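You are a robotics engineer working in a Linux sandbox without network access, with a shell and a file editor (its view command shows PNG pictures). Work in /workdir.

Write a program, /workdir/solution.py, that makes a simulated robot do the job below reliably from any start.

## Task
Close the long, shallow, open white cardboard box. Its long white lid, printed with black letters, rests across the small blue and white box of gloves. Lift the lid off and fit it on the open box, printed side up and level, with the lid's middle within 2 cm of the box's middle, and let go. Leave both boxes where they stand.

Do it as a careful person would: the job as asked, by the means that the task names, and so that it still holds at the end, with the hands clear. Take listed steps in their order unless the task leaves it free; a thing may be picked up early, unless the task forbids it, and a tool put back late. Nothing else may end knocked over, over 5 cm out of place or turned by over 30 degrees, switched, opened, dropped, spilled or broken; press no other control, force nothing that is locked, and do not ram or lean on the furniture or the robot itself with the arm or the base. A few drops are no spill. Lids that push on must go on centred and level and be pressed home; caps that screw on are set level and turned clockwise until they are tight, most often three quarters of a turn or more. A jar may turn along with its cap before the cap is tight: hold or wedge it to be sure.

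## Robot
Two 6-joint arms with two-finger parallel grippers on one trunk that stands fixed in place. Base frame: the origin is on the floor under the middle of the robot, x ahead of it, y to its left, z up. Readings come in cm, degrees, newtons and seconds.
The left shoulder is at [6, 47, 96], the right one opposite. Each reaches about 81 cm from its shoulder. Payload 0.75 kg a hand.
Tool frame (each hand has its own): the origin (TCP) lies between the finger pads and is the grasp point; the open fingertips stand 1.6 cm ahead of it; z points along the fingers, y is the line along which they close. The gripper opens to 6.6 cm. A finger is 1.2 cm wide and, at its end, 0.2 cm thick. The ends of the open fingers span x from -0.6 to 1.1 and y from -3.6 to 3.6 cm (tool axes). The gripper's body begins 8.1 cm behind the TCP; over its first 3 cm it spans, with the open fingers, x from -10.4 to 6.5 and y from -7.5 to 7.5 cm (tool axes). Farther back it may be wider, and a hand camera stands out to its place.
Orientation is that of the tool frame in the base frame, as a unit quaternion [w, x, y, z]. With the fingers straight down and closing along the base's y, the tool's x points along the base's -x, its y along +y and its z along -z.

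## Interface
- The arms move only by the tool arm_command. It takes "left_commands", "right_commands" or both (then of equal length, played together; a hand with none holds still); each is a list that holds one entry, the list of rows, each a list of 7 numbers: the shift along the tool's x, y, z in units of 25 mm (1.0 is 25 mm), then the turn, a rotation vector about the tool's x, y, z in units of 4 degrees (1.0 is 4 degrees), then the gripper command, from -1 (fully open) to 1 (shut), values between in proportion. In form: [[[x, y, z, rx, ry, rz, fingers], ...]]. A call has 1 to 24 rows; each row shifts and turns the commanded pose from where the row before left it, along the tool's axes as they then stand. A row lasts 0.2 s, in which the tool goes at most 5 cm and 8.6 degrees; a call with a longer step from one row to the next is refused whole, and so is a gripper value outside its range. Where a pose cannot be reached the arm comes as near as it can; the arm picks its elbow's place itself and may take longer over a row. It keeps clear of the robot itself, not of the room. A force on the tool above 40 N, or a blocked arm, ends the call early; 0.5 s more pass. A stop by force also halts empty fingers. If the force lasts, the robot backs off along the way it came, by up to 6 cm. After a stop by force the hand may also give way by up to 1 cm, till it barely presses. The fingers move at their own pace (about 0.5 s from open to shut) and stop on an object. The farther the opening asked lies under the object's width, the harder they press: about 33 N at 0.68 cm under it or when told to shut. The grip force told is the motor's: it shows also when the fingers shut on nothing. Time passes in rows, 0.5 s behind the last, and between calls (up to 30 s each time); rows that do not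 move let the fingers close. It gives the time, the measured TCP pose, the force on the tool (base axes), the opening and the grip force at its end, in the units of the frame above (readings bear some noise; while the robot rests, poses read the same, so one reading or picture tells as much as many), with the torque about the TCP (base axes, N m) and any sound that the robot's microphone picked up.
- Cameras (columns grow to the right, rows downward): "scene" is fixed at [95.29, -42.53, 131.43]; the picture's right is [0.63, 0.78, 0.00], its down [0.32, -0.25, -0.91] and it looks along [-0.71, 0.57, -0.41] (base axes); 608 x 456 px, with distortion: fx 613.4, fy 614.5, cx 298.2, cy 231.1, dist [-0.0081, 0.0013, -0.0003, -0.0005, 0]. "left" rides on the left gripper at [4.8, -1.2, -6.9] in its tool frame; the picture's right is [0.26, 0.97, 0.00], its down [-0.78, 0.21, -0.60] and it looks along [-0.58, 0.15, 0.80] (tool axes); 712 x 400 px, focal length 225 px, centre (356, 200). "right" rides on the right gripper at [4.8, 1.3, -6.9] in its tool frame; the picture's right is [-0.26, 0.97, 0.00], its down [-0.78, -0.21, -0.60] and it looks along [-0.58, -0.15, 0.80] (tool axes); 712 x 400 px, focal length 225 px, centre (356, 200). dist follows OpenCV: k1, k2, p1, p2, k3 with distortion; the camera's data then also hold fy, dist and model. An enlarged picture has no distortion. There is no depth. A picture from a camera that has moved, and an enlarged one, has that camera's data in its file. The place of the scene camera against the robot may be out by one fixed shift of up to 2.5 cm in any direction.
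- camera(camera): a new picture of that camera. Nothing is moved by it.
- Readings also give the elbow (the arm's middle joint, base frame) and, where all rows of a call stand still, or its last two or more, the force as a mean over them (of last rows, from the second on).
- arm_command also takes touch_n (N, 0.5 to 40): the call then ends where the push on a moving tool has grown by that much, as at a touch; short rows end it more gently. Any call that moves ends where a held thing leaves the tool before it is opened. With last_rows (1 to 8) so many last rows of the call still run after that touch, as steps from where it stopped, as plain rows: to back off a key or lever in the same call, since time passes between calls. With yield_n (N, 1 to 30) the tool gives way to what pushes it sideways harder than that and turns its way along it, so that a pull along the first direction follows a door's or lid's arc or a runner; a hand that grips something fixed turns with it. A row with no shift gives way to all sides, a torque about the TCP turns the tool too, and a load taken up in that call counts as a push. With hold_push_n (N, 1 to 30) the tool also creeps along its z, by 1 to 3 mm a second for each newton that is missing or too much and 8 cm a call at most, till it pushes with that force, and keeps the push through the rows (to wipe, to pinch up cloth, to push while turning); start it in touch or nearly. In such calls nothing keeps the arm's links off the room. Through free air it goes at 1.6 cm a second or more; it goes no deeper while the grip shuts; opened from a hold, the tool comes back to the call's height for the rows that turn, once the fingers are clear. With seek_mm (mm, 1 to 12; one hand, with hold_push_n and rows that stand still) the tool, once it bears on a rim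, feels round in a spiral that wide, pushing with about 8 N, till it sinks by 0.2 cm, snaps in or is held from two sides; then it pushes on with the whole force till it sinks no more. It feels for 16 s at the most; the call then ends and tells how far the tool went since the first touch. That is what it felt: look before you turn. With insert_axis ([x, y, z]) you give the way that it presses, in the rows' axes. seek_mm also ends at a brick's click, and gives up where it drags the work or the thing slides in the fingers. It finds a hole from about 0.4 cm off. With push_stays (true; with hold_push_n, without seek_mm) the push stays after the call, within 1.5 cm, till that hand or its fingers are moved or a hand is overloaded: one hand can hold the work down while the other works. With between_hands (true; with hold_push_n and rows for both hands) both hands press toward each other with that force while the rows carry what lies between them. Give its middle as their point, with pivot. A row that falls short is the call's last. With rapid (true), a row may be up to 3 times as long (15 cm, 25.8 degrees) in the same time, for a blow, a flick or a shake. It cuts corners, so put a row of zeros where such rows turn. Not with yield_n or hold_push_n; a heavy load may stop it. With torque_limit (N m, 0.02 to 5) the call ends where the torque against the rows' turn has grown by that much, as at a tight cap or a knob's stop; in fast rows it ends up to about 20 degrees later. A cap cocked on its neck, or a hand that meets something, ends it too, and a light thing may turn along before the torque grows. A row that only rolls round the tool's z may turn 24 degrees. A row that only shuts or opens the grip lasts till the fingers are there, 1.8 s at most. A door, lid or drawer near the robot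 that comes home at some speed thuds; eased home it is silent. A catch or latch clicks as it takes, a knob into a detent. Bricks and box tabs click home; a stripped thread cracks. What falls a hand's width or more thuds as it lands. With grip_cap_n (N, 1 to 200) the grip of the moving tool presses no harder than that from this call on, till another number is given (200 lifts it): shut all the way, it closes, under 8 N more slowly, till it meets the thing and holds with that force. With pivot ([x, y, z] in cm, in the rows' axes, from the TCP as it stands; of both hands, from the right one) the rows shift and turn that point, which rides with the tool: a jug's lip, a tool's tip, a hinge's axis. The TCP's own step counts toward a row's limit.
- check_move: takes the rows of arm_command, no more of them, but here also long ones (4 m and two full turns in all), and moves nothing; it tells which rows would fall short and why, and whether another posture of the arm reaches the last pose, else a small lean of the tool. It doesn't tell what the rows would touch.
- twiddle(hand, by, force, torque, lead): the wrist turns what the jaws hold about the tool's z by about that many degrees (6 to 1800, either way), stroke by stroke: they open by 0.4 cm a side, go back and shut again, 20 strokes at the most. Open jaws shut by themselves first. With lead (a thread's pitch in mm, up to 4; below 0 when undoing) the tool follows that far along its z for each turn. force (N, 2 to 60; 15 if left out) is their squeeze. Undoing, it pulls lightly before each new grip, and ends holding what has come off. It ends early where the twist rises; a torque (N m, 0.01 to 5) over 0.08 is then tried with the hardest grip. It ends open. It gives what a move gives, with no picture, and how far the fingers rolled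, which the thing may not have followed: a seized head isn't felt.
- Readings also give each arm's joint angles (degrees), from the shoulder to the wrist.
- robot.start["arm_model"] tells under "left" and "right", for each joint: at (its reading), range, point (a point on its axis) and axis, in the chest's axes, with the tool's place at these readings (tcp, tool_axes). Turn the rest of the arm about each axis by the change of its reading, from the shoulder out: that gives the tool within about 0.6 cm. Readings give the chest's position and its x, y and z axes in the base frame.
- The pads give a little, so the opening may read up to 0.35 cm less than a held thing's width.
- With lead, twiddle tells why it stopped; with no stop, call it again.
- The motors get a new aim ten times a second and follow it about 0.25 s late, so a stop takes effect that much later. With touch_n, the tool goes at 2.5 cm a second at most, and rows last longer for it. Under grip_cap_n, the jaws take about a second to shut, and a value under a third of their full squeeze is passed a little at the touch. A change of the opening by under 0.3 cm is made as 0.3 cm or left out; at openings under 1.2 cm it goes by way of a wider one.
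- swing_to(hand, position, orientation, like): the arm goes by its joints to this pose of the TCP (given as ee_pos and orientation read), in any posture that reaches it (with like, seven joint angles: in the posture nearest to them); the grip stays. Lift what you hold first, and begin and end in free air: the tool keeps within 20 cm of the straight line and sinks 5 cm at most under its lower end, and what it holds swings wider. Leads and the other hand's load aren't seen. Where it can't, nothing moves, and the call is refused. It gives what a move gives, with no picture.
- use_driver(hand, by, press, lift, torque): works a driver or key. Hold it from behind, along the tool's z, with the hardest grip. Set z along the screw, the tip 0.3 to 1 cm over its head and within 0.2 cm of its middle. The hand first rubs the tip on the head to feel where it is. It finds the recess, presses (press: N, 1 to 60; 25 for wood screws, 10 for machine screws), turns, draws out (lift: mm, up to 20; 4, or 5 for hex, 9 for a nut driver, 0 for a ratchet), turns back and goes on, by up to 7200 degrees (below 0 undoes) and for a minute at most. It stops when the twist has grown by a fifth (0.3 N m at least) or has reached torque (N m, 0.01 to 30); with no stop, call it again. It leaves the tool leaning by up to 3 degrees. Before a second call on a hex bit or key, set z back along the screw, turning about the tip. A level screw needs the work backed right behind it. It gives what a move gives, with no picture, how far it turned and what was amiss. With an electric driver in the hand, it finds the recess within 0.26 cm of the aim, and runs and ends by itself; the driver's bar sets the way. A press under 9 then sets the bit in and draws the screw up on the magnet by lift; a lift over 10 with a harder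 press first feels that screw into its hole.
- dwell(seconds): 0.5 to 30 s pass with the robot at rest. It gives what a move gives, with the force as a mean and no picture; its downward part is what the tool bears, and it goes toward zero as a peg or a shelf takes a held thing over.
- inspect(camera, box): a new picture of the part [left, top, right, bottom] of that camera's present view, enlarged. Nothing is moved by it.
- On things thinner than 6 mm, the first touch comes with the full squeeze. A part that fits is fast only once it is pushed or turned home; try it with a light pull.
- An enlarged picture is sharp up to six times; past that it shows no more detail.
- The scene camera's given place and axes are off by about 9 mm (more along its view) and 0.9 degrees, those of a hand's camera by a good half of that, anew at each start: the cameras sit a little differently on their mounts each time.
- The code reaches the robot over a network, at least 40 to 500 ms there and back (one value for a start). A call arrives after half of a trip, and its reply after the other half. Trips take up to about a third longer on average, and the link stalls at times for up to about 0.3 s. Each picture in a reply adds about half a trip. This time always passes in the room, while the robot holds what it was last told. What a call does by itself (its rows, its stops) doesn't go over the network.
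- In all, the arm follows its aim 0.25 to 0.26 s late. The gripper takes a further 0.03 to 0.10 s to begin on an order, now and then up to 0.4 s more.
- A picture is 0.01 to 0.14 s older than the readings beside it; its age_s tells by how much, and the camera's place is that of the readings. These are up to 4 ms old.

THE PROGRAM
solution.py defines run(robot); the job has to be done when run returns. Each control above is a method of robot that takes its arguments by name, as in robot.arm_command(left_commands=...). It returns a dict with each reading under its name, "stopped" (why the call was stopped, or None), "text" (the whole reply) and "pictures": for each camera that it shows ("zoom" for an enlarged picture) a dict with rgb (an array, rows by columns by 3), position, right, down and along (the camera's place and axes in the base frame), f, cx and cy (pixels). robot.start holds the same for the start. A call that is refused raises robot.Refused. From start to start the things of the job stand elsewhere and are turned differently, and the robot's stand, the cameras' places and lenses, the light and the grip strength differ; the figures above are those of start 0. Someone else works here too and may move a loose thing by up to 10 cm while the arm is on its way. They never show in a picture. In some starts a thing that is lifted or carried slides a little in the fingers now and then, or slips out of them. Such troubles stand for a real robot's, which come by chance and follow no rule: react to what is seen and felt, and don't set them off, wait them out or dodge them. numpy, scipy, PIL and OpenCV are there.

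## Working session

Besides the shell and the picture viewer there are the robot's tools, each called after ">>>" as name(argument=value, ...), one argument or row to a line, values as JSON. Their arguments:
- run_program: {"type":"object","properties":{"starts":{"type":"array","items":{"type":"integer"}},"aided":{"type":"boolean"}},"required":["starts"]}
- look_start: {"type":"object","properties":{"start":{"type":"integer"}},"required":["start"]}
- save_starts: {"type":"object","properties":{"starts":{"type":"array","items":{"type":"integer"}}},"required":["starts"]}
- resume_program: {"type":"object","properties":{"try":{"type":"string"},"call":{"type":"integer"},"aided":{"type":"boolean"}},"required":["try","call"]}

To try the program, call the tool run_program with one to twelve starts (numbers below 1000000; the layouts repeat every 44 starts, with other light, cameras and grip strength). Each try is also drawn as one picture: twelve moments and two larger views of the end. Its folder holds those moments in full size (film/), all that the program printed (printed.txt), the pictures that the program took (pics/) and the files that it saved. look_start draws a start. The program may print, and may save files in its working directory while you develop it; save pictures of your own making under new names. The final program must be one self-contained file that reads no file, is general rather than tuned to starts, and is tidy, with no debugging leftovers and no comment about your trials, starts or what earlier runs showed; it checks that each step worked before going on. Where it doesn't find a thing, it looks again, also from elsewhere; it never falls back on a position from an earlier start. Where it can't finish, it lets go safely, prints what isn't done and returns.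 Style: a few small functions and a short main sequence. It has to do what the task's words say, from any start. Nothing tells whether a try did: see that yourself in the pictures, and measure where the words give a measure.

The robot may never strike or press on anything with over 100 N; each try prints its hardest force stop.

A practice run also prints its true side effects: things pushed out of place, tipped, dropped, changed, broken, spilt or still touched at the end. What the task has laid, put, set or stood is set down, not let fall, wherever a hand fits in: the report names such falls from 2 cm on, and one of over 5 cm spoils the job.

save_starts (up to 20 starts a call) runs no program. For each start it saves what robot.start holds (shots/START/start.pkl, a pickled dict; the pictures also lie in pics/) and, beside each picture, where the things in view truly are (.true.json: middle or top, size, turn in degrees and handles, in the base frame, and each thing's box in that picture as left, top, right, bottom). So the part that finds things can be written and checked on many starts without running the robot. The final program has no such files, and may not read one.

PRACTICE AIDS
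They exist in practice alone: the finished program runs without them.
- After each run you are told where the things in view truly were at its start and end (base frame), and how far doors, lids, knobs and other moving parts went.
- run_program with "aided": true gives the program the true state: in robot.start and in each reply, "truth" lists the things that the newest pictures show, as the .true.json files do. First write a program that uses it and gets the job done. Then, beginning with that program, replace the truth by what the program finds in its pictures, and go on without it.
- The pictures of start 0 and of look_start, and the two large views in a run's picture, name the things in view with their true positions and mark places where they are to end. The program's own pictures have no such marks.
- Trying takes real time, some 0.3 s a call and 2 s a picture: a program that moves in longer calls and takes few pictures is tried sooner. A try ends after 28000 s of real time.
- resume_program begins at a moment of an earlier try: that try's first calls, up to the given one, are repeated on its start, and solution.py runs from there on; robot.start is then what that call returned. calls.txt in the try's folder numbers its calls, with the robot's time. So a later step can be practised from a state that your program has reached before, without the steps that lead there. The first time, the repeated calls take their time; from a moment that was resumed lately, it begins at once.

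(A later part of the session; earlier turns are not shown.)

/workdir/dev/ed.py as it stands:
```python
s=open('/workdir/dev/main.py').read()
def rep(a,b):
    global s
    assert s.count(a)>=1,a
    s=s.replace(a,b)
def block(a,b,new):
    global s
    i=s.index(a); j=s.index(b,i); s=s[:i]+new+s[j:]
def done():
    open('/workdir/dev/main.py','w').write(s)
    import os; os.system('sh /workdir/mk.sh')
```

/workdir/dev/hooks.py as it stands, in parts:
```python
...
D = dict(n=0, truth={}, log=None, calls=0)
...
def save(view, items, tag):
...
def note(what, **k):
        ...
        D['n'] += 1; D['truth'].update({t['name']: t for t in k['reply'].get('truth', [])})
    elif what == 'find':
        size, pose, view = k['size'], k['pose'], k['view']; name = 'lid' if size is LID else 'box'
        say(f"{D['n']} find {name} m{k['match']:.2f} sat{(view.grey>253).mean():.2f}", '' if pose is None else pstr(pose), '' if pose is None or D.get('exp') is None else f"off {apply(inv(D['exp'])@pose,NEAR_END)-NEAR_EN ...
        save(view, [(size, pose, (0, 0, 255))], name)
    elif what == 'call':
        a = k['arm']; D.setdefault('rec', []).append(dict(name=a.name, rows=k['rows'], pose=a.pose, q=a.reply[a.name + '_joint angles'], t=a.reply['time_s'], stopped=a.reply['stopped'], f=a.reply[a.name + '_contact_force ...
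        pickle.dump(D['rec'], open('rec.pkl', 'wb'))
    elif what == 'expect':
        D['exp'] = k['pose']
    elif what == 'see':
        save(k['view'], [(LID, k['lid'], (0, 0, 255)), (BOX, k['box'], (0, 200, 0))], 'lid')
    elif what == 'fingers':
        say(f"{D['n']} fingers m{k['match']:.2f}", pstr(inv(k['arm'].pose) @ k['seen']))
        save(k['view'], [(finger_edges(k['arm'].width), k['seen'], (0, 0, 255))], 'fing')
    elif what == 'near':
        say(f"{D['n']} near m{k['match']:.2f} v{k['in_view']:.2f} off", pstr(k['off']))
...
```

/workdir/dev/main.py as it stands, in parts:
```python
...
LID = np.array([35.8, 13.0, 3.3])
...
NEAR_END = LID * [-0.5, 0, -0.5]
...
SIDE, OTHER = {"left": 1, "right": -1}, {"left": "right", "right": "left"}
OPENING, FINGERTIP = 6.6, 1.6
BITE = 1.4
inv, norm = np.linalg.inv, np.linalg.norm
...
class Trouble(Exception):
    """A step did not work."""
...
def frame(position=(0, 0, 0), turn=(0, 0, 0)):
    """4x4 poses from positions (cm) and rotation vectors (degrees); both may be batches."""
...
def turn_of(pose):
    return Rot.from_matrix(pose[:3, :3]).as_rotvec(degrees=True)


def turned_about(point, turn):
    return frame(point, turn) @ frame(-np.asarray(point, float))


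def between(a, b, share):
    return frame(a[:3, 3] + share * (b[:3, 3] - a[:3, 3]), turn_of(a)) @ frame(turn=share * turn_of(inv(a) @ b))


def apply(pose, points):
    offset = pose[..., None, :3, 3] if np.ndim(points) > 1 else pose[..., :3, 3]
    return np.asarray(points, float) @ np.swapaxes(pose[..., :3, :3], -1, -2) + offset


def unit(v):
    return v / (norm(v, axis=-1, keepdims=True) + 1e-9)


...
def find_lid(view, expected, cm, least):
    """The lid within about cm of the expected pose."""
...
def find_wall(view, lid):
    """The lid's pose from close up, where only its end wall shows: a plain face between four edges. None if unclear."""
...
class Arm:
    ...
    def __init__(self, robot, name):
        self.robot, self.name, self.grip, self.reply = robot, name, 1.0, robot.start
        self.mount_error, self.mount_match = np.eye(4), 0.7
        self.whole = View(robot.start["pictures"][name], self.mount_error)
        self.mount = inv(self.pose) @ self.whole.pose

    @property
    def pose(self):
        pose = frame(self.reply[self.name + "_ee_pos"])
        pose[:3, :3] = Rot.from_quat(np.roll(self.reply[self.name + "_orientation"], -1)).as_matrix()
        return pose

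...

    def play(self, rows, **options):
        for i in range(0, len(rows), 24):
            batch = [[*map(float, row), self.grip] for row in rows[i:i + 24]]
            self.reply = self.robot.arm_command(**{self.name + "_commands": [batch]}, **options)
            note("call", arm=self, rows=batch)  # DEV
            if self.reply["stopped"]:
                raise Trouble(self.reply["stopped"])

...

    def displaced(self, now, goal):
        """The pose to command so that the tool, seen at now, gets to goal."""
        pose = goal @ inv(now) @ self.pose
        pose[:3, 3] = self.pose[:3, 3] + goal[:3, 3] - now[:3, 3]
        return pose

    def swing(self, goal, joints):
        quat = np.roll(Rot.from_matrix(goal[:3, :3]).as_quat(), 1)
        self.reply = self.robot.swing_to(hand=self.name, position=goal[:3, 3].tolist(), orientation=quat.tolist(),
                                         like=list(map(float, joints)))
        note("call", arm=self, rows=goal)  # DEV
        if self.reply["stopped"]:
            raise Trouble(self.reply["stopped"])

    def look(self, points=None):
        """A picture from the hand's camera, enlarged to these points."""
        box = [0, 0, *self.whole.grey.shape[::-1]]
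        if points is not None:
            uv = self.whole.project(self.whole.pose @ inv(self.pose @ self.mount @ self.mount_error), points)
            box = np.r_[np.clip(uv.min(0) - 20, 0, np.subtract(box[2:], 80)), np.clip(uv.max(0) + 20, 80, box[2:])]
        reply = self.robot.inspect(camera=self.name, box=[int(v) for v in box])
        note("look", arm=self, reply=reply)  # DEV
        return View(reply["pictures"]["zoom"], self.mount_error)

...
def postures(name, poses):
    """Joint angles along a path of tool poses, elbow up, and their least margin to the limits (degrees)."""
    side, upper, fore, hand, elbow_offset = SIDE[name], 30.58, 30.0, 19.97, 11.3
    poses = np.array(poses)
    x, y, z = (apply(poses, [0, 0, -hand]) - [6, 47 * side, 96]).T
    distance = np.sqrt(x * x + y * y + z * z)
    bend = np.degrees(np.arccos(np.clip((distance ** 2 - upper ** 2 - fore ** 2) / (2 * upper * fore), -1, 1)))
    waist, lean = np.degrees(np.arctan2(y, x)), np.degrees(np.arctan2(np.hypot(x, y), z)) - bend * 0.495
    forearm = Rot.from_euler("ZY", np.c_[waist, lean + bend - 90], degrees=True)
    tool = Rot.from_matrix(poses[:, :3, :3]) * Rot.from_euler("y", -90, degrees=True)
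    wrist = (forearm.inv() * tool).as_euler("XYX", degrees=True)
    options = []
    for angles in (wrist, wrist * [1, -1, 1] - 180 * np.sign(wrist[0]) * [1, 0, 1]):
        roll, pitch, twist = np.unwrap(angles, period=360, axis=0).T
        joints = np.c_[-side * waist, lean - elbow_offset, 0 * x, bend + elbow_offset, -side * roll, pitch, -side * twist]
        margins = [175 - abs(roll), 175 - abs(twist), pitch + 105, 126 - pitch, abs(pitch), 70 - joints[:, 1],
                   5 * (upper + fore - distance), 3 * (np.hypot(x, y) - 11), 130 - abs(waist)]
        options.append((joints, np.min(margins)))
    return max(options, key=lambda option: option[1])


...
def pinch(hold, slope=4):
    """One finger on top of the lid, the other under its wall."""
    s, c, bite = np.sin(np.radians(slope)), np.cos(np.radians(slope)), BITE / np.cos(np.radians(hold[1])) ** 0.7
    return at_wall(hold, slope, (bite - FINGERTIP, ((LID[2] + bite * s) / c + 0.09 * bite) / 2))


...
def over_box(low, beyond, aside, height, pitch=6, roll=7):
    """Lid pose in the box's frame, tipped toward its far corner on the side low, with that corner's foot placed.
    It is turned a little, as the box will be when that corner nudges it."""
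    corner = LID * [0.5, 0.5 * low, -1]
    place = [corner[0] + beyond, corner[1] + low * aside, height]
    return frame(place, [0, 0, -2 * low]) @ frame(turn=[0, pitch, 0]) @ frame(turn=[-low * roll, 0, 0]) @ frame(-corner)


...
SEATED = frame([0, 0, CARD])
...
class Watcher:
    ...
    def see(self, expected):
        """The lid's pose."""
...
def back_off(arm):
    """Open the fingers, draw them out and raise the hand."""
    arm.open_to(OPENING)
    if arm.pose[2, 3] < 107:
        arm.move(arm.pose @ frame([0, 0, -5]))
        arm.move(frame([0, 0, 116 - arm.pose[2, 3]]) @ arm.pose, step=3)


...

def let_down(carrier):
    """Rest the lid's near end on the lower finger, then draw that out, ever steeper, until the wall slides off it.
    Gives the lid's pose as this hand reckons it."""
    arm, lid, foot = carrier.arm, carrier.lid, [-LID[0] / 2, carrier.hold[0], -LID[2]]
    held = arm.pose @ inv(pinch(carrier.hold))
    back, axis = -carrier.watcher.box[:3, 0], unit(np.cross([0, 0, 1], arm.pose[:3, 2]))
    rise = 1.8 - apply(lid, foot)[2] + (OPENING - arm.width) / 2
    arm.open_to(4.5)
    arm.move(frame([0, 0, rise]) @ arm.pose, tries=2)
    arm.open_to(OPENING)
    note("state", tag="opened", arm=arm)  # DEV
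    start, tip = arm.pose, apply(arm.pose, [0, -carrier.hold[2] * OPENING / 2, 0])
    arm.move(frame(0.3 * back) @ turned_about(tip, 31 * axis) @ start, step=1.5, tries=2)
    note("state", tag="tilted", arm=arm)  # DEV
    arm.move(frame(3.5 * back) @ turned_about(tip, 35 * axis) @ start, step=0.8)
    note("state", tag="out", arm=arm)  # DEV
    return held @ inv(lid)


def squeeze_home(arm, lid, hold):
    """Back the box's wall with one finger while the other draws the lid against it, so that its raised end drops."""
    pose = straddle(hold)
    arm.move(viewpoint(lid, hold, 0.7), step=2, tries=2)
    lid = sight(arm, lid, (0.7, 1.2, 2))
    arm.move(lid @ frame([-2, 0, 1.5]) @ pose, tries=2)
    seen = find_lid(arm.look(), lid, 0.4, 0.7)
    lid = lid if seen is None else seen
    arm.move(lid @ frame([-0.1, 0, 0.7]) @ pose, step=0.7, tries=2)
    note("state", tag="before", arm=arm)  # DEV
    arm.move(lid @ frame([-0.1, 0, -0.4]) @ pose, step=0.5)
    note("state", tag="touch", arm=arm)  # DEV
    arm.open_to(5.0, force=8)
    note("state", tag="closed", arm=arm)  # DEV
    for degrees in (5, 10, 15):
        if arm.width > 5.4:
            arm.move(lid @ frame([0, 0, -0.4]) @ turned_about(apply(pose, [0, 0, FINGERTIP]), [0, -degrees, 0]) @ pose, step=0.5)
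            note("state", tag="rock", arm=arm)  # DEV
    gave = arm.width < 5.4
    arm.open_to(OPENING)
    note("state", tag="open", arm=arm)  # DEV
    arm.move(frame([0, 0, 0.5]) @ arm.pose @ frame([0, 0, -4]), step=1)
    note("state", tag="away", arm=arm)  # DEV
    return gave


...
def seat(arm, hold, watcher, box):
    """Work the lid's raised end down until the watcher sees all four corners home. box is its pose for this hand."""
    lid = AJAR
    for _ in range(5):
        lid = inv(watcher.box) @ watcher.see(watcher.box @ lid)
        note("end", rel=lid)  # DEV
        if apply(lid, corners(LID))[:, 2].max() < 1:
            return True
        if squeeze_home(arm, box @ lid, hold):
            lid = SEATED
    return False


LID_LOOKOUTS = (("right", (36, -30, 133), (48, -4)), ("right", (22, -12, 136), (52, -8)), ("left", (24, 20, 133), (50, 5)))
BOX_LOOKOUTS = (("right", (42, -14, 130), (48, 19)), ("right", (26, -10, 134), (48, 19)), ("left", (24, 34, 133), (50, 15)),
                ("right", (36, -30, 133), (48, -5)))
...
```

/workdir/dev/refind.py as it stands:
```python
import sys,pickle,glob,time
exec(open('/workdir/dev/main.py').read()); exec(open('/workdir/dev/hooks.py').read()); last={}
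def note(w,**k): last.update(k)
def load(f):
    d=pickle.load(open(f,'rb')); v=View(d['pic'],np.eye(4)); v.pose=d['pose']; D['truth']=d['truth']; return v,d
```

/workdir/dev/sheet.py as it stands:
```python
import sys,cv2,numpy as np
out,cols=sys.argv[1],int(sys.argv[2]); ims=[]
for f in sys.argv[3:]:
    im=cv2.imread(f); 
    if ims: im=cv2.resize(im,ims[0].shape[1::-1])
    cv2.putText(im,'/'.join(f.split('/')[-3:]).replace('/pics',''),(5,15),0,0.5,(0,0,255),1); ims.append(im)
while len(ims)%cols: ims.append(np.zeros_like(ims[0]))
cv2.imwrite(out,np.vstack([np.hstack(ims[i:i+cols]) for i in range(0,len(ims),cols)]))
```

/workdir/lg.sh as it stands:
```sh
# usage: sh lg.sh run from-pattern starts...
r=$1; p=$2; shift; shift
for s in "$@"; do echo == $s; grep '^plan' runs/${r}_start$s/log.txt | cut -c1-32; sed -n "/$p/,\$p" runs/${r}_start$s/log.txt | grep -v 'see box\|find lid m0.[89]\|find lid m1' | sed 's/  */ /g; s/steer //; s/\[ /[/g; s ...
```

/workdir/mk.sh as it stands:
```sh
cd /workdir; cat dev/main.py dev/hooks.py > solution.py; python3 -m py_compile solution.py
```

View /tmp/lag.png

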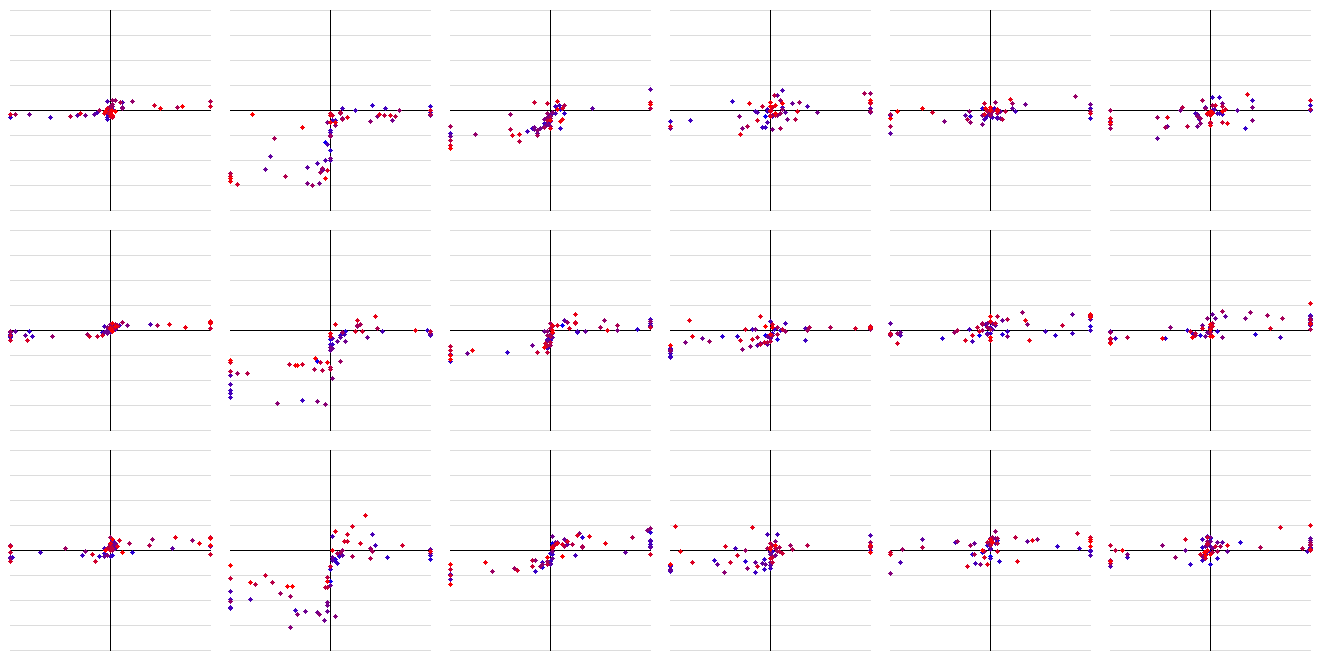

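```bash
cd /workdir; cat > /tmp/l2.py <<'EOF'
exec(open('/workdir/dev/refind.py').read())
rows=[]
for s in (11,12,14):
    rec=pickle.load(open(f'/workdir/runs/026_start{s}/rec.pkl','rb')); cmd={};lastq={}
    for r in rec:
        n=r['name']; q=np.array(r['q'])
        if getattr(r['rows'],'shape',0)==(4,4): cmd[n]=r['rows']
        elif n in cmd:
            for w in r['rows']: cmd[n]=cmd[n]@frame(np.array(w[:3])*2.5,np.array(w[3:6])*4)
            j=postures(n,[cmd[n],r['pose']])[0]; e=(j[0]-j[1])[[0,1,3]]; dq=(q-lastq[n])[[0,1,3]]
            w=apply(r['pose'],[0,0,-20])-[6,47*SIDE[n],96]; t=r['pose'][:3,3]-[6,47*SIDE[n],96]
            rows.append([s,SIDE[n],norm(w[:2]),t[:2]@unit(w[:2]),*dq,*e])
        lastq[n]=q
R=np.array(rows)
for j in range(3):
  for sg in (1,-1):
    m=(sg*R[:,4+j]>0.35)
    print('joint',j,sg,m.sum(),np.percentile(R[m,7+j],[10,25,50,75,90]))
m=R[:,5]<-0.3
print(R[m][:,[0,1,2,3,5,8]][np.argsort(R[m,2])][::2])
EOF
python3 /tmp/l2.py
```

```text
joint 0 1 39 [0.06 0.12 0.19 0.31 0.4 ]
joint 0 -1 47 [-0.32 -0.27 -0.19 -0.1  -0.05]
joint 1 1 69 [-0.34 -0.22 -0.09  0.07  0.34]
joint 1 -1 61 [-2.75 -2.46 -1.95 -1.35 -1.1 ]
joint 2 1 68 [-0.17  0.    0.14  0.28  0.51]
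joint 2 -1 48 [-1.27 -1.05 -0.87 -0.76 -0.6 ]
[[ 14.     1.    20.29  20.49  -2.6   -1.01]
 [ 14.     1.    21.16  17.46  -3.2   -1.27]
 [ 14.     1.    21.55  17.54  -2.3   -1.33]
 [ 14.     1.    22.49  15.88  -1.7   -1.43]
 [ 14.     1.    22.86  19.51 -32.1   -2.08]
 [ 12.     1.    24.51  20.9   -1.6   -1.32]
 [ 12.     1.    24.71  22.45  -0.4   -1.22]
 [ 12.     1.    24.97  21.74  -1.1   -1.38]
 [ 12.     1.    25.45  21.99  -5.3   -1.31]
 [ 12.     1.    25.97  19.59  -3.3   -1.69]
 [ 12.     1.    27.14  18.9   -0.6   -1.1 ]
 [ 12.     1.    27.35  19.05 -10.    -1.17]
 [ 12.     1.    27.93  22.9   -3.7   -1.69]
 [ 11.     1.    30.16  40.19  -1.1   -0.69]
 [ 11.     1.    30.93  40.71  -2.4   -1.78]
 [ 12.     1.    31.18  50.64  -5.    -2.13]
 [ 11.    -1.    31.76  50.72  -0.5   -2.04]
 [ 12.     1.    35.95  55.64  -4.3   -2.46]
 [ 12.     1.    39.1   57.14  -4.9   -2.34]
 [ 11.    -1.    42.41  51.48 -16.5   -2.58]
 [ 12.    -1.    43.76  57.95  -1.3   -1.36]
 [ 11.    -1.    44.48  53.04  -1.8   -2.56]
 [ 14.     1.    44.53  44.71  -1.3   -2.47]
 [ 14.     1.    44.59  44.98  -0.4   -2.46]
 [ 14.     1.    44.74  53.44  -1.4   -2.33]
 [ 11.    -1.    44.78  59.37  -0.9   -2.78]
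 [ 11.    -1.    45.08  53.67 -12.    -2.43]
 [ 14.    -1.    45.58  60.74  -1.6   -2.88]
 [ 12.     1.    46.29  52.43  -2.1   -2.79]
 [ 11.    -1.    46.9   60.96  -0.7   -2.87]
 [ 11.    -1.    50.08  60.42  -3.7   -2.84]]
```

```bash
cd /workdir; cat > /tmp/e.py <<'EOF'
exec(open('/workdir/dev/ed.py').read())
rep('''        self.mount = inv(self.pose) @ self.whole.pose
''','''        self.mount, self.aim = inv(self.pose) @ self.whole.pose, self.pose
''')
block('    def play(self','    def displaced(','''    def accept(self, reply, aim):
        self.reply = reply
        self.aim = self.pose if reply["stopped"] else aim
        note("call", arm=self, rows=aim)  # DEV
        if reply["stopped"]:
            raise Trouble(reply["stopped"])

    def play(self, path, **options):
        """Command the tool through these poses, one a row."""
        for i in range(0, len(path), 24):
            poses = [self.aim] + path[i:i + 24]
            steps = [inv(a) @ b for a, b in zip(poses, poses[1:])]
            rows = [np.r_[step[:3, 3] / 2.5, turn_of(step) / 4, self.grip].tolist() for step in steps]
            self.accept(self.robot.arm_command(**{self.name + "_commands": [rows]}, **options), poses[-1])

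    def open_to(self, width, force=200):
        self.grip = float(np.clip(1 - 2 * width / OPENING, -1, 1))
        self.play([self.aim] * 3, grip_cap_n=force)

    def slack(self, goal):
        """The lead that the command still lacks for waist, shoulder and elbow to start toward the goal against friction."""
        shoulder, wrist = SHOULDER * [1, SIDE[self.name], 1], apply(self.pose, WRIST)
        across = np.cross([0, 0, 1], wrist - shoulder)
        axes = np.array([[0, 0, 1], unit(across), unit(across)])
        points = np.array([shoulder, shoulder, self.reply[self.name + "_elbow"]])
        jacobian = np.radians(np.cross(axes, wrist - points)).T
        way, lead = (np.linalg.lstsq(jacobian, apply(pose, WRIST) - wrist, rcond=0.03)[0] for pose in (goal, self.aim))
        lack = np.where(way > 0, [0.15, -0.2, 0.05], [-0.15, -0.05 * norm(across), -0.75]) - lead
        lack *= (np.abs(way) > 0.12) & (lack * way > 0)
        return np.linalg.multi_dot([turned_about(point, axis * angle) for point, axis, angle in zip(points, axes, lack)])

    def move(self, goal, step=1.5, tries=1):
        """Go straight toward the goal, step cm a row; each further try makes up for what the soft joints left over."""
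        for _ in range(tries):
            way = inv(self.pose) @ goal
            shift, turn = norm(way[:3, 3]), norm(turn_of(way))
            if shift < 0.15 and turn < 0.45:
                return
            start, n = self.slack(goal) @ self.aim, 1 + int(max(shift, turn / 2) / step)
            self.play([between(start, start @ way, i / n) for i in range(n + 1)])
            note("moved", arm=self, goal=goal, shift=shift)  # DEV

''')
block('        self.reply = self.robot.swing_to(','    def look(','''        self.accept(self.robot.swing_to(hand=self.name, position=goal[:3, 3].tolist(), orientation=quat.tolist(),
                                        like=joints.tolist()), goal)

''')
rep('''OPENING, FINGERTIP = 6.6, 1.6
''','''SHOULDER, WRIST = np.array([6, 47, 96]), np.array([0, 0, -19.97])
OPENING, FINGERTIP = 6.6, 1.6
''')
rep('''    side, upper, fore, hand, elbow_offset = SIDE[name], 30.58, 30.0, 19.97, 11.3''','''    side, upper, fore, elbow_offset = SIDE[name], 30.58, 30.0, 11.3''')
rep('''(apply(poses, [0, 0, -hand]) - [6, 47 * side, 96]).T''','''(apply(poses, WRIST) - SHOULDER * [1, side, 1]).T''')
block('def let_down(','def squeeze_home','''def let_down(carrier):
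    """Rest the lid's near end on the lower finger, then draw that out, ever steeper, until the wall slides off it.
    Gives the box's pose as this hand reckons it."""
    arm, foot = carrier.arm, [-LID[0] / 2, carrier.hold[0], -LID[2]]
    box = arm.pose @ inv(pinch(carrier.hold)) @ inv(carrier.lid)
    back, axis = -carrier.watcher.box[:3, 0], unit(np.cross([0, 0, 1], arm.pose[:3, 2]))
    rise = 2.3 - apply(carrier.lid, foot)[2] + (OPENING - arm.width) / 2
    arm.open_to(4.5)
    arm.move(frame([0, 0, rise]) @ arm.pose, tries=3)
    arm.open_to(OPENING)
    lid = inv(carrier.watcher.box) @ carrier.watcher.see(carrier.watcher.box @ over_box(0, -0.3, 0, -3, 8.5, 0))
    note("state", tag="opened %.1f" % apply(lid, foot)[2], arm=arm)  # DEV
    start = frame([0, 0, 2.3 - apply(lid, foot)[2]]) @ arm.pose
    tip = apply(start, [0, -carrier.hold[2] * OPENING / 2, 0])
    for degrees, cm in ((0, 0), (12, 0.7), (24, 1.5), (36, 2.5), (36, 4.5)):
        arm.move(frame(cm * back) @ turned_about(tip, degrees * axis) @ start, tries=2)
        note("state", tag="tilt", arm=arm)  # DEV
    return box


''')
h=open('/workdir/dev/hooks.py').read()
h=h.replace('''    elif what == 'expect':''','''    elif what == 'moved':
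        D.setdefault('mv', []).append((k['shift'], *(k['arm'].pose - k['goal'])[:3, 3], norm(turn_of(inv(k['goal']) @ k['arm'].pose)), k['arm'].reply['time_s'])); np.save('mv.npy', D['mv'])
    elif what == 'expect':''')
open('/workdir/dev/hooks.py','w').write(h)
done()
EOF
python3 /tmp/e.py
```

```text
(no output)
```

>>> run_program(
  starts=[0,3,15,16,17],
  aided=true,
)

```text
start 0: the program ran to its end; ended at 122 s after 101 calls; force stops 1, the hardest at 40 N; side effects: none; picture: runs/027_start0/film.png
truly, at the start (base frame, cm): chart paper box lid middle [54.0, -5.1, 98.2], turned 0.0 degrees; chart paper box middle [44.8, 19.5, 91.6], turned -170.0 degrees; box of nitrile gloves middle [54.0, -5.1, 93.3], turned -90.0 degrees; steel bath lid middle [56.5, 56.0, 120.7], turned -90.0 degrees
truly, at the end (base frame, cm): chart paper box lid middle [44.8, 19.5, 93.3], turned 11.0 degrees; chart paper box middle [43.5, 19.4, 91.6], turned -169.0 degrees; steel bath lid middle [56.5, 56.0, 120.7], turned -90.0 degrees; box of nitrile gloves middle [54.0, -5.1, 93.3], turned -90.0 degrees; centrifuge lid middle [72.9, -48.0, 107.6], turned to -0.0 degrees (shut 0.0, open 100.0); centrifuge speed knob middle [58.0, -51.0, 93.2], turned to 0.0 degrees (shut 0.0, open 270.0)
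truly, parts that move: centrifuge lid turns from 0 (shut) to 100 (open) degrees: -0 at the start, -0 to -0 on the way, -0 at the end; centrifuge speed knob turns from 0 (shut) to 270 (open) degrees: 0 at the start, 0 to 0 on the way, 0 at the end
Trouble: stopped in row 6 (left hand): the force on the tool passed its limit at 40 N (the readings are from after the stop); the commanded pose is now the measured one
Trouble: the box is nowhere to be seen
Not done: the lid is not seated on the box.

start 3: the program ran to its end; ended at 125 s after 96 calls; force stops 0; side effects: none; picture: runs/027_start3/film.png
truly, at the start (base frame, cm): chart paper box lid middle [44.3, -13.0, 98.2], turned 0.0 degrees; chart paper box middle [52.2, 20.0, 91.6], turned 28.0 degrees; box of nitrile gloves middle [44.3, -13.0, 93.3], turned -90.0 degrees; centrifuge lid middle [67.9, -48.0, 107.6], turned to -0.0 degrees (shut 0.0, open 100.0); centrifuge middle [68.2, -48.0, 98.0], turned -90.0 degrees
truly, at the end (base frame, cm): chart paper box lid middle [51.6, 19.7, 91.9], turned 30.0 degrees; chart paper box middle [51.5, 19.7, 91.6], turned 30.0 degrees; warming bath return hose middle [62.3, 43.0, 128.3]; steel bath lid middle [51.5, 56.0, 120.7], turned -90.0 degrees; box of nitrile gloves middle [44.3, -13.0, 93.3], turned -90.0 degrees
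truly, parts that move: centrifuge lid turns from 0 (shut) to 100 (open) degrees: -0 at the start, -0 to -0 on the way, -0 at the end

start 15: the program ran to its end; ended at 191 s after 124 calls; force stops 0; side effects: none; picture: runs/027_start15/film.png
truly, at the start (base frame, cm): chart paper box lid middle [42.1, -18.0, 98.2], turned 0.0 degrees; chart paper box middle [53.6, 6.0, 91.6], turned -18.0 degrees; box of nitrile gloves middle [42.1, -18.0, 93.3], turned -90.0 degrees
truly, at the end (base frame, cm): chart paper box lid middle [53.3, 6.5, 91.9], turned -15.0 degrees; chart paper box middle [53.3, 6.5, 91.6], turned -15.0 degrees; box of nitrile gloves middle [42.1, -18.0, 93.3], turned -90.0 degrees
truly, parts that move: centrifuge lid turns from 0 (shut) to 100 (open) degrees: -0 at the start, -0 to -0 on the way, -0 at the end

start 16: the program ran to its end; ended at 157 s after 118 calls; force stops 0; side effects: none; picture: runs/027_start16/film.png
truly, at the start (base frame, cm): chart paper box lid middle [49.0, -4.5, 98.2], turned 0.0 degrees; chart paper box middle [46.9, 22.5, 91.6], turned 168.0 degrees; centrifuge power button middle [53.7, -56.4, 92.6], slid to -0.0 (shut 0.0, open 0.2); centrifuge lid middle [67.9, -48.0, 107.6], turned to -0.0 degrees (shut 0.0, open 100.0); box of nitrile gloves middle [49.0, -4.5, 93.3], turned -90.0 degrees; steel bath lid middle [51.5, 56.0, 120.7], turned -90.0 degrees; centrifuge middle [68.2, -48.0, 98.0], turned -90.0 degrees; warming bath return hose middle [62.3, 43.0, 128.3]
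truly, at the end (base frame, cm): chart paper box lid middle [46.6, 23.2, 91.9], turned -10.0 degrees; chart paper box middle [46.6, 23.4, 91.6], turned 170.0 degrees; box of nitrile gloves middle [49.0, -4.5, 93.3], turned -90.0 degrees; steel bath lid middle [51.5, 56.0, 120.7], turned -90.0 degrees; warming bath return hose middle [62.3, 43.0, 128.3]
truly, parts that move: centrifuge power button slides from 0 (shut) to 2 (open) mm: -0 at the start, -0 to -0 on the way, -0 at the end; centrifuge lid turns from 0 (shut) to 100 (open) degrees: -0 at the start, -0 to -0 on the way, -0 at the end; centrifuge speed knob turns from 0 (shut) to 270 (open) degrees: 0 at the start, 0 to 0 on the way, 0 at the end

start 17: the program ran to its end; ended at 130 s after 89 calls; force stops 0; side effects: none; picture: runs/027_start17/film.png
truly, at the start (base frame, cm): chart paper box lid middle [54.8, -8.0, 98.2], turned 0.0 degrees; chart paper box middle [64.1, 12.4, 91.6], turned -174.0 degrees; box of nitrile gloves middle [54.8, -8.0, 93.3], turned -90.0 degrees
truly, at the end (base frame, cm): chart paper box lid middle [63.7, 13.0, 91.9], turned 8.0 degrees; chart paper box middle [63.6, 13.1, 91.6], turned -172.0 degrees; box of nitrile gloves middle [54.8, -8.0, 93.3], turned -90.0 degrees; warming bath return hose middle [62.3, 48.0, 128.3]
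truly, parts that move: centrifuge lid turns from 0 (shut) to 100 (open) degrees: -0 at the start, -0 to -0 on the way, -0 at the end; centrifuge power button slides from 0 (shut) to 2 (open) mm: -0 at the start, -0 to -0 on the way, -0 at the end
```

```bash
cd /workdir; python3 - <<'EOF'
import numpy as np,glob
np.set_printoptions(precision=2,suppress=True)
M=np.vstack([np.load(f) for f in glob.glob('runs/027_*/mv.npy')])
for a,b in ((0,.5),(.5,1.5),(1.5,4),(4,99)):
    m=(M[:,0]>a)&(M[:,0]<=b); print(a,b,m.sum(),np.percentile(np.linalg.norm(M[m,1:4],axis=1),[50,80,95]),np.percentile(M[m,4],[50,80,95]))
EOF
sh lg.sh 027 opened 0 15| cut -c1-175 | grep -v "find box"; sh lg.sh 027 lifted 3 | cut -c1-80 | head -12
```

```text
0 0.5 109 [0.18 0.28 0.44] [0.38 0.56 0.81]
0.5 1.5 43 [0.17 0.42 0.52] [0.43 0.69 0.97]
1.5 4 53 [0.21 0.33 0.62] [0.57 0.79 1.18]
4 99 62 [0.3  0.64 1.83] [0.62 1.38 1.92]
== 0
plan left ((0, -15, -1), 0) [53.
opened 2.5 62.0 [27.82 18.55 98.2] s12 w 6.59 0.0 L[44.4 19.7 94.6] y12 t9 z[90.2 99.0] B[44.0 19.6] y-168.0
tilt 63.5 [27.85 18.57 98.] s12 w 6.59 0.1 L[44.4 19.7 94.5] y12 t9 z[90.2 98.8] B[44.0 19.6] y-168.0
tilt 66.3 [27.81 18.29 97.86] s24 w 6.59 0.1 L[44.1 19.7 94.5] y12 t9 z[90.2 98.8] B[43.7 19.5] y-168.0
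tilt 68.0 [27.59 18.28 97.42] s36 w 6.59 0.1 L[44.1 19.7 94.3] y11 t8 z[90.2 98.4] B[43.7 19.6] y-168.0
tilt 70.7 [27.02 17.98 96.85] s48 w 6.59 0.1 L[44.2 19.7 93.4] y11 t5 z[90.2 96.6] B[43.7 19.6] y-168.0
tilt 72.8 [25.06 17.69 96.92] s48 w 6.59 0.1 L[44.2 19.7 93.4] y11 t5 z[90.2 96.6] B[43.7 19.6] y-168.0
end [-0.41 0.22 1.83] ypr 1.2 5.1 0.0 L[44.2 19.7 93.4] y11 t5 z[90.2 96.6] B[43.7 19.6] y-168.0
27 find lid m0.39 sat0.00 [43.81 21.68 92.9] ypr 7.3 6.4 1.9 off [0.15 1.17 0.04]
before 82.4 [26.91 18.18 94.16] s46 w 6.59 0.1 L[45.0 19.7 93.3] y12 t5 z[90.1 96.5] B[43.8 19.6] y-168.0
touch 84.0 [27.08 18.12 94.07] s45 w 6.61 0.4 L[45.1 19.7 93.3] y12 t5 z[90.1 96.5] B[43.9 19.6] y-168.0
closed 89.9 [27.24 18.18 94.04] s45 w 6.59 10.0 L[45.3 19.7 93.6] y12 t4 z[90.8 96.4] B[44.0 19.5] y-168.0
trouble text=stopped in row 6 (left hand): the force on the tool passed its limit at 40 N (the readings are from after the stop); the commanded pose is now the measured one
trouble text=the box is nowhere to be seen
== 15
plan right ((3, 15, -1), -35) [ 
plan left ((0, 15, 1), 0) [ 43.7
opened 2.4 141.6 [35.46 8.12 99.6] s7 w 6.6 0.1 L[53.6 6.5 94.5] y-15 t9 z[90.2 98.9] B[53.3 6.6] y-16.0
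tilt 141.6 [35.46 8.12 99.6] s7 w 6.6 0.1 L[53.6 6.5 94.5] y-15 t9 z[90.2 98.9] B[53.3 6.6] y-16.0
tilt 145.9 [35.45 8.21 99.27] s19 w 6.6 0.0 L[52.7 6.5 94.4] y-15 t8 z[90.2 98.7] B[52.4 6.7] y-15.0
tilt 149.0 [35.37 8.37 99.2] s31 w 6.6 0.0 L[52.8 6.5 94.3] y-15 t8 z[90.2 98.4] B[52.4 6.7] y-15.0
tilt 152.2 [34.88 8.54 98.9] s43 w 6.6 0.1 L[52.8 6.5 93.4] y-15 t5 z[90.2 96.6] B[52.4 6.6] y-15.0
tilt 155.0 [32.98 9.45 98.7] s42 w 6.6 0.1 L[52.8 6.5 93.4] y-15 t5 z[90.2 96.6] B[52.4 6.6] y-15.0
end [-0.74 0.34 1.78] ypr 3.4 4.9 -0.4 L[52.8 6.5 93.4] y-15 t5 z[90.2 96.6] B[52.4 6.6] y-15.0
before 168.0 [36.14 8.86 96.17] s40 w 6.6 0.0 L[53.1 6.4 93.4] y-15 t5 z[90.2 96.6] B[52.6 6.6] y-15.0
touch 169.7 [36.2 8.84 95.47] s39 w 6.6 0.0 L[53.1 6.4 93.4] y-15 t5 z[90.2 96.5] B[52.7 6.6] y-15.0
closed 176.0 [36.27 8.83 95.51] s39 w 6.29 5.3 L[53.1 6.4 93.3] y-15 t5 z[90.2 96.5] B[52.8 6.6] y-15.0
rock 178.6 [35.81 9.02 94.52] s35 w 5.0 0.0 L[53.3 6.5 92.3] y-15 t1 z[90.2 94.4] B[53.3 6.5] y-15.0
open 180.3 [35.77 9.05 94.44] s36 w 6.6 0.1 L[53.3 6.5 91.9] y-15 t0 z[90.2 93.5] B[53.3 6.5] y-15.0
away 182.3 [32.54 8.93 97.16] s36 w 6.6 0.0 L[53.3 6.5 91.9] y-15 t0 z[90.2 93.5] B[53.3 6.5] y-15.0
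end [-0.38 0.45 0.32] ypr 3.2 -0.1 0.3 L[53.3 6.5 91.9] y-15 t0 z[90.2 93.5] B[53.3 6.5] y-15.0
== 3
plan right ((0, 0, -1), 0) [ 44.
lifted 52.1 [27.63 -13.23 100.78] s3 w 3.08 32.9 L[44.4 -13.0 101.4] y0 t1 z[99.
 far [-2.74 -1.57 6.17] near [-2.72 -2.91 6.13] 2.1 -0.1 -4.5 gap 3.05 w 3.08 bi
 far [-0.87 -3.06 5.62] near [-0.87 -3.4 5.18] 0.5 -0.7 -0.7 gap 1.05 w 3.06 bit
 far [0.81 -1.56 4.83] near [0.85 -2.67 6.01] 1.8 1.9 6.6 gap 0.30 w 3.06 bite 3
 far [1.1 -1.6 2.28] near [1.31 -2.51 6.1] 1.5 6.1 7.0 gap 0.63 w 3.06 bite 3.2 
 far [0.72 -0.67 0.51] near [0.99 -2.08 4.62] 2.3 6.6 6.6 gap 0.88 w 3.06 bite 3
 far [0.61 -0.56 0.24] near [0.89 -2.05 4.43] 2.4 6.7 6.6 gap 1.19 w 3.06 bite 3
 far [0.73 -1.15 1.35] near [0.93 -2.24 4.97] 1.8 5.8 7.1 gap 0.22 w 3.06 bite 3
 far [0.51 -0.21 -0.08] near [0.74 -1.55 3.76] 2.2 6.2 6.9 gap 0.54 w 3.06 bite 
 far [-0.21 0.87 -1.41] near [0.02 -0.39 2.42] 2.0 6.1 6.8 gap 0.22 w 3.06 bite 
```

```bash
cd /workdir; grep -n "^2[5-7] \|fingers" runs/027_start0/log.txt; ls runs/027_start0/film; python3 dev/sheet.py /tmp/s.png 2 runs/027_start0/d26_lid.jpg runs/027_start0/d27_lid.jpg runs/027_start3/d2[6-7]_lid.jpg; tail -12 runs/027_start3/log.txt | cut -c1-150
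```

```text
2:0 fingers m0.98 [-0.26 -0.02  0.76] ypr 0.6 0.1 -0.3
3:0 fingers m0.97 [-0.23 -0.03 -0.07] ypr -0.2 0.1 0.1
9:5 fingers m0.97 [-0.15  0.07 -0.13] ypr -0.0 -0.1 0.1
46:25 find lid m0.91 sat0.29 [44.37 19.57 94.7 ] ypr 11.4 5.1 0.0 off [-0.76 -0.15 -0.06]
48:26 find lid m0.93 sat0.00 [43.66 21.73 92.31] ypr 11.6 7.9 5.3 off [-1.34 -0.03 -1.02]
49:27 find lid m0.39 sat0.00 [43.81 21.68 92.9 ] ypr 7.3 6.4 1.9 off [0.15 1.17 0.04]
00_0s.png
01_11s.png
02_22s.png
03_27s.png
04_39s.png
05_50s.png
06_62s.png
07_75s.png
08_90s.png
09_97s.png
10_110s.png
11_122s.png
27 find lid m0.91 sat0.00 [51.52 19.01 94.95] ypr 29.4 5.2 0.3 off [-0.76 -0.6   0.04]
end [-0.41  0.01  1.9 ] ypr 2.0 5.2 0.3 L[51.8 19.7 93.4] y30 t5 z[90.2 96.6] B[51.3 19.5] y30.0
28 find lid m0.95 sat0.00 [52.52 17.95 93.19] ypr 27.2 7.4 4.2 off [-1.29 -0.32 -0.55]
29 find lid m0.88 sat0.00 [52.77 18.02 93.91] ypr 26.9 7.2 4.5 off [0.16 0.09 0.66]
before 104.5 [37.27 10.58 95.22] s45 w 6.55 0.0 L[51.8 19.7 93.4] y30 t5 z[90.2 96.6] B[51.3 19.5] y30.0
touch 106.0 [37.19 10.7  94.53] s44 w 6.59 1.0 L[51.8 19.7 93.4] y30 t5 z[90.2 96.5] B[51.4 19.5] y30.0
closed 112.6 [37.24 10.74 94.65] s44 w 6.16 6.4 L[51.7 19.7 93.3] y30 t5 z[90.2 96.5] B[51.3 19.6] y30.0
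rock 114.3 [36.85 10.5  93.54] s41 w 4.98 0.4 L[51.6 19.7 92.3] y30 t1 z[90.2 94.3] B[51.5 19.7] y30.0
open 115.8 [36.84 10.51 93.52] s41 w 6.57 0.1 L[51.6 19.7 91.9] y30 t0 z[90.2 93.5] B[51.5 19.7] y30.0
away 117.6 [34.05  9.17 96.78] s41 w 6.57 0.0 L[51.6 19.7 91.9] y30 t0 z[90.2 93.5] B[51.5 19.7] y30.0
30 find lid m0.99 sat0.00 [51.22 19.03 93.51] ypr 29.2 0.3 0.3 off [-0.66 -0.36  0.25]
end [-0.66  0.17  0.46] ypr 1.7 0.3 0.3 L[51.6 19.7 91.9] y30 t0 z[90.2 93.5] B[51.5 19.7] y30.0
```

View /tmp/s.png

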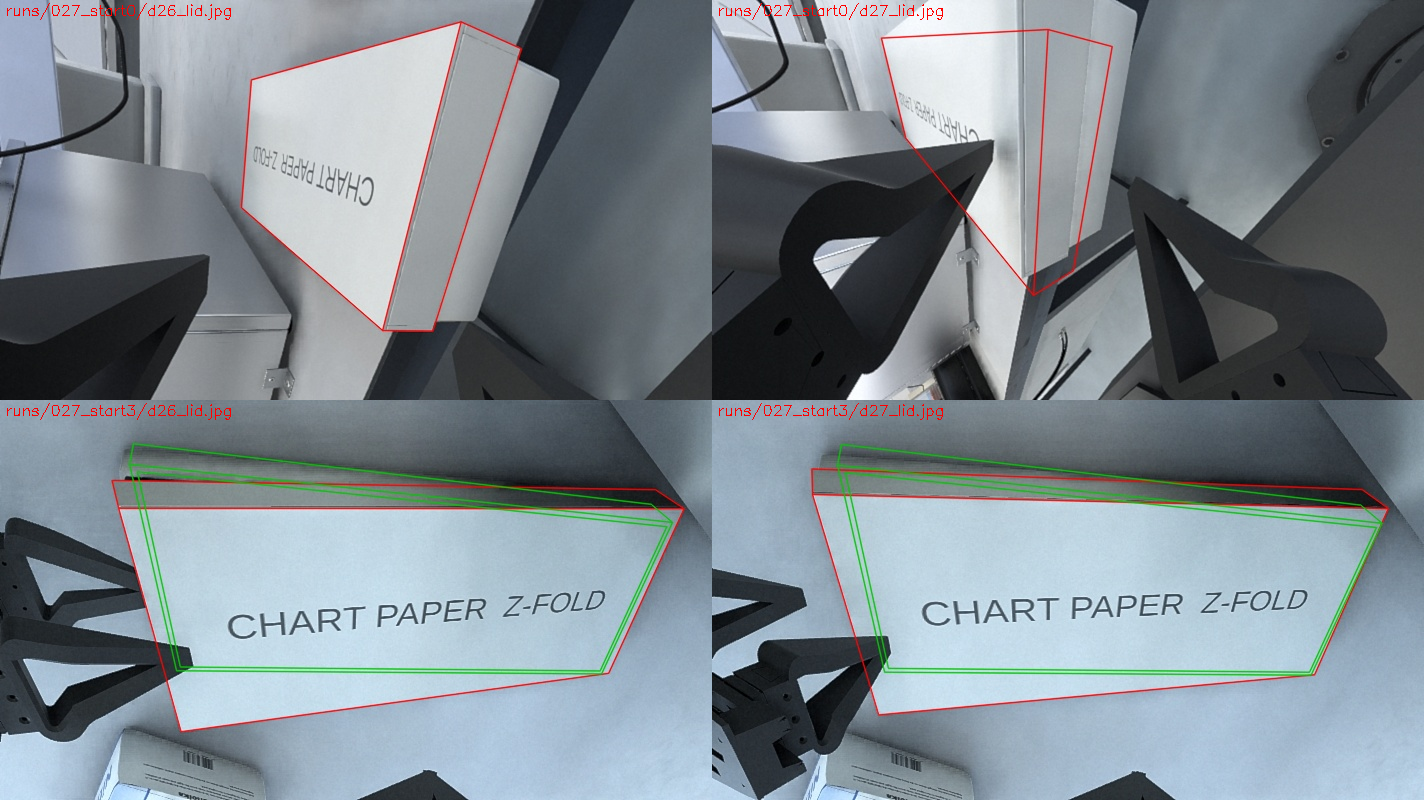

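```bash
cd /workdir; cat > /tmp/tc.py <<'EOF'
exec(open('/workdir/dev/refind.py').read())
import re
for lg in sorted(glob.glob('/workdir/runs/02[0267]_*/log.txt')):
    L=open(lg).read().split('\n')
    for i,l in enumerate(L):
        if l.startswith('before'):
            n=int(L[i-1].split()[0]); d=lg[:-7]
            v0,d0=load(f'{d}d{n-1:02d}_lid.pkl'); lid=d0['items'][0][1]; o=f'{d[-12:]} {n} {L[i-1].split()[3]}'
            for cm in (0.4,0.8):
                v,_=load(f'{d}d{n:02d}_lid.pkl'); p=find_lid(v,lid,cm,0.0); o+=f" | {last['match']:.2f} {apply(inv(lid)@p,NEAR_END)-NEAR_END if p is not None else None}"
            v,_=load(f'{d}d{n:02d}_lid.pkl'); p=find_wall(v,lid); o+=f" | wall {last['match']:.2f} {apply(inv(lid)@last['pose'],NEAR_END)-NEAR_END}"
            print(o)
EOF
python3 /tmp/tc.py
```

```text
/020_start2/ 31 m0.76 | 0.76 [-0.17 -0.28 -0.32] | 0.71 [-0.2  -0.37 -0.3 ] | wall 0.75 [-0.14 -0.44 -0.34]
/020_start4/ 33 m0.90 | 0.90 [ 0.43 -0.29  0.69] | 0.90 [ 0.43 -0.29  0.69] | wall 0.74 [ 0.29 -0.13  0.74]
/020_start6/ 24 m0.98 | 0.98 [-0.2   0.18 -0.24] | 0.97 [-0.2   0.18 -0.24] | wall 0.67 [-0.37 -0.23 -0.14]
/020_start6/ 27 m0.92 | 0.92 [-0.35  0.08 -0.19] | 0.94 [-0.18  0.04 -0.26] | wall 0.82 [-0.08  0.36 -0.34]
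/020_start7/ 25 m0.82 | 0.82 [-0.12  0.28 -0.84] | 0.82 [-0.12  0.28 -0.84] | wall 0.62 [-0.14  0.09 -0.82]
/022_start0/ 26 m0.39 | 0.40 [-0.17  0.34  0.32] | 0.85 [ 0.27 -0.8   1.01] | wall 0.78 [ 0.67 -0.33  0.71]
022_start10/ 34 m0.87 | 0.87 [ 0.55 -0.16  0.38] | 0.88 [ 0.28 -0.28  0.45] | wall 0.79 [ 0.36 -0.22  0.44]
/022_start5/ 30 m0.90 | 0.90 [-0.07 -0.   -0.28] | 0.90 [-0.03  0.11 -0.3 ] | wall 0.79 [ 0.02 -0.23 -0.34]
/022_start8/ 34 m0.90 | 0.91 [0.18 0.15 0.59] | 0.91 [0.18 0.15 0.59] | wall 0.70 [0.19 0.15 0.59]
/022_start9/ 33 m0.96 | 0.96 [-0.02  0.43 -0.64] | 0.96 [-0.02  0.43 -0.64] | wall 0.62 [-0.24  0.49 -0.52]
026_start11/ 34 m0.87 | 0.87 [-0.21 -0.08 -0.45] | 0.87 [-0.21 -0.08 -0.45] | wall 0.58 [-0.44  0.12 -0.24]
026_start11/ 37 m0.83 | 0.83 [-0.24 -0.16 -0.45] | 0.83 [-0.24 -0.16 -0.45] | wall 0.73 [-0.29 -0.15 -0.4 ]
026_start12/ 30 m0.92 | 0.92 [-0.29  0.16 -0.24] | 0.92 [-0.29  0.16 -0.24] | wall 0.74 [-0.08 -0.05 -0.32]
026_start14/ 33 m0.89 | 0.89 [0.36 0.04 0.31] | 0.89 [0.36 0.04 0.31] | wall 0.83 [ 0.2  -0.02  0.36]
/027_start0/ 27 m0.39 | 0.71 [ 0.85 -0.02  0.39] | 0.85 [ 0.27 -0.71  0.96] | wall 0.74 [ 0.67 -0.39  0.67]
027_start15/ 38 m0.92 | 0.92 [-0.19  0.68 -0.74] | 0.92 [-0.19  0.68 -0.74] | wall 0.77 [-0.09  0.56 -0.81]
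027_start16/ 35 m0.91 | 0.91 [0.02 0.25 0.33] | 0.91 [0.02 0.25 0.33] | wall 0.74 [-0.25  0.49  0.4 ]
027_start17/ 28 m0.81 | 0.81 [ 0.2  -0.5  -0.37] | 0.81 [ 0.2  -0.5  -0.37] | wall 0.67 [ 0.33 -0.94 -0.49]
/027_start3/ 29 m0.88 | 0.88 [0.16 0.09 0.66] | 0.88 [0.16 0.09 0.66] | wall 0.45 [0.32 0.1  0.67]
```

```bash
cd /workdir; cat > /tmp/e.py <<'EOF'
exec(open('/workdir/dev/ed.py').read())
rep('''    seen = find_lid(arm.look(), lid, 0.4, 0.7)
    lid = lid if seen is None else seen
''','''    view = arm.look()
    lid = next(seen for seen in (find_lid(view, lid, 0.8, 0.7), find_wall(view, lid), lid) if seen is not None)
''')
rep("for degrees in (5, 10, 15):","for degrees in (5, 9):")
rep('''        if squeeze_home(arm, box @ lid, hold):
            lid = SEATED
''','''        try:
            if squeeze_home(arm, box @ lid, hold):
                lid = SEATED
        except Trouble as trouble:
            print("Trouble:", trouble)
            back_off(arm)
''')
done()
EOF
python3 /tmp/e.py
```

```text
(no output)
```

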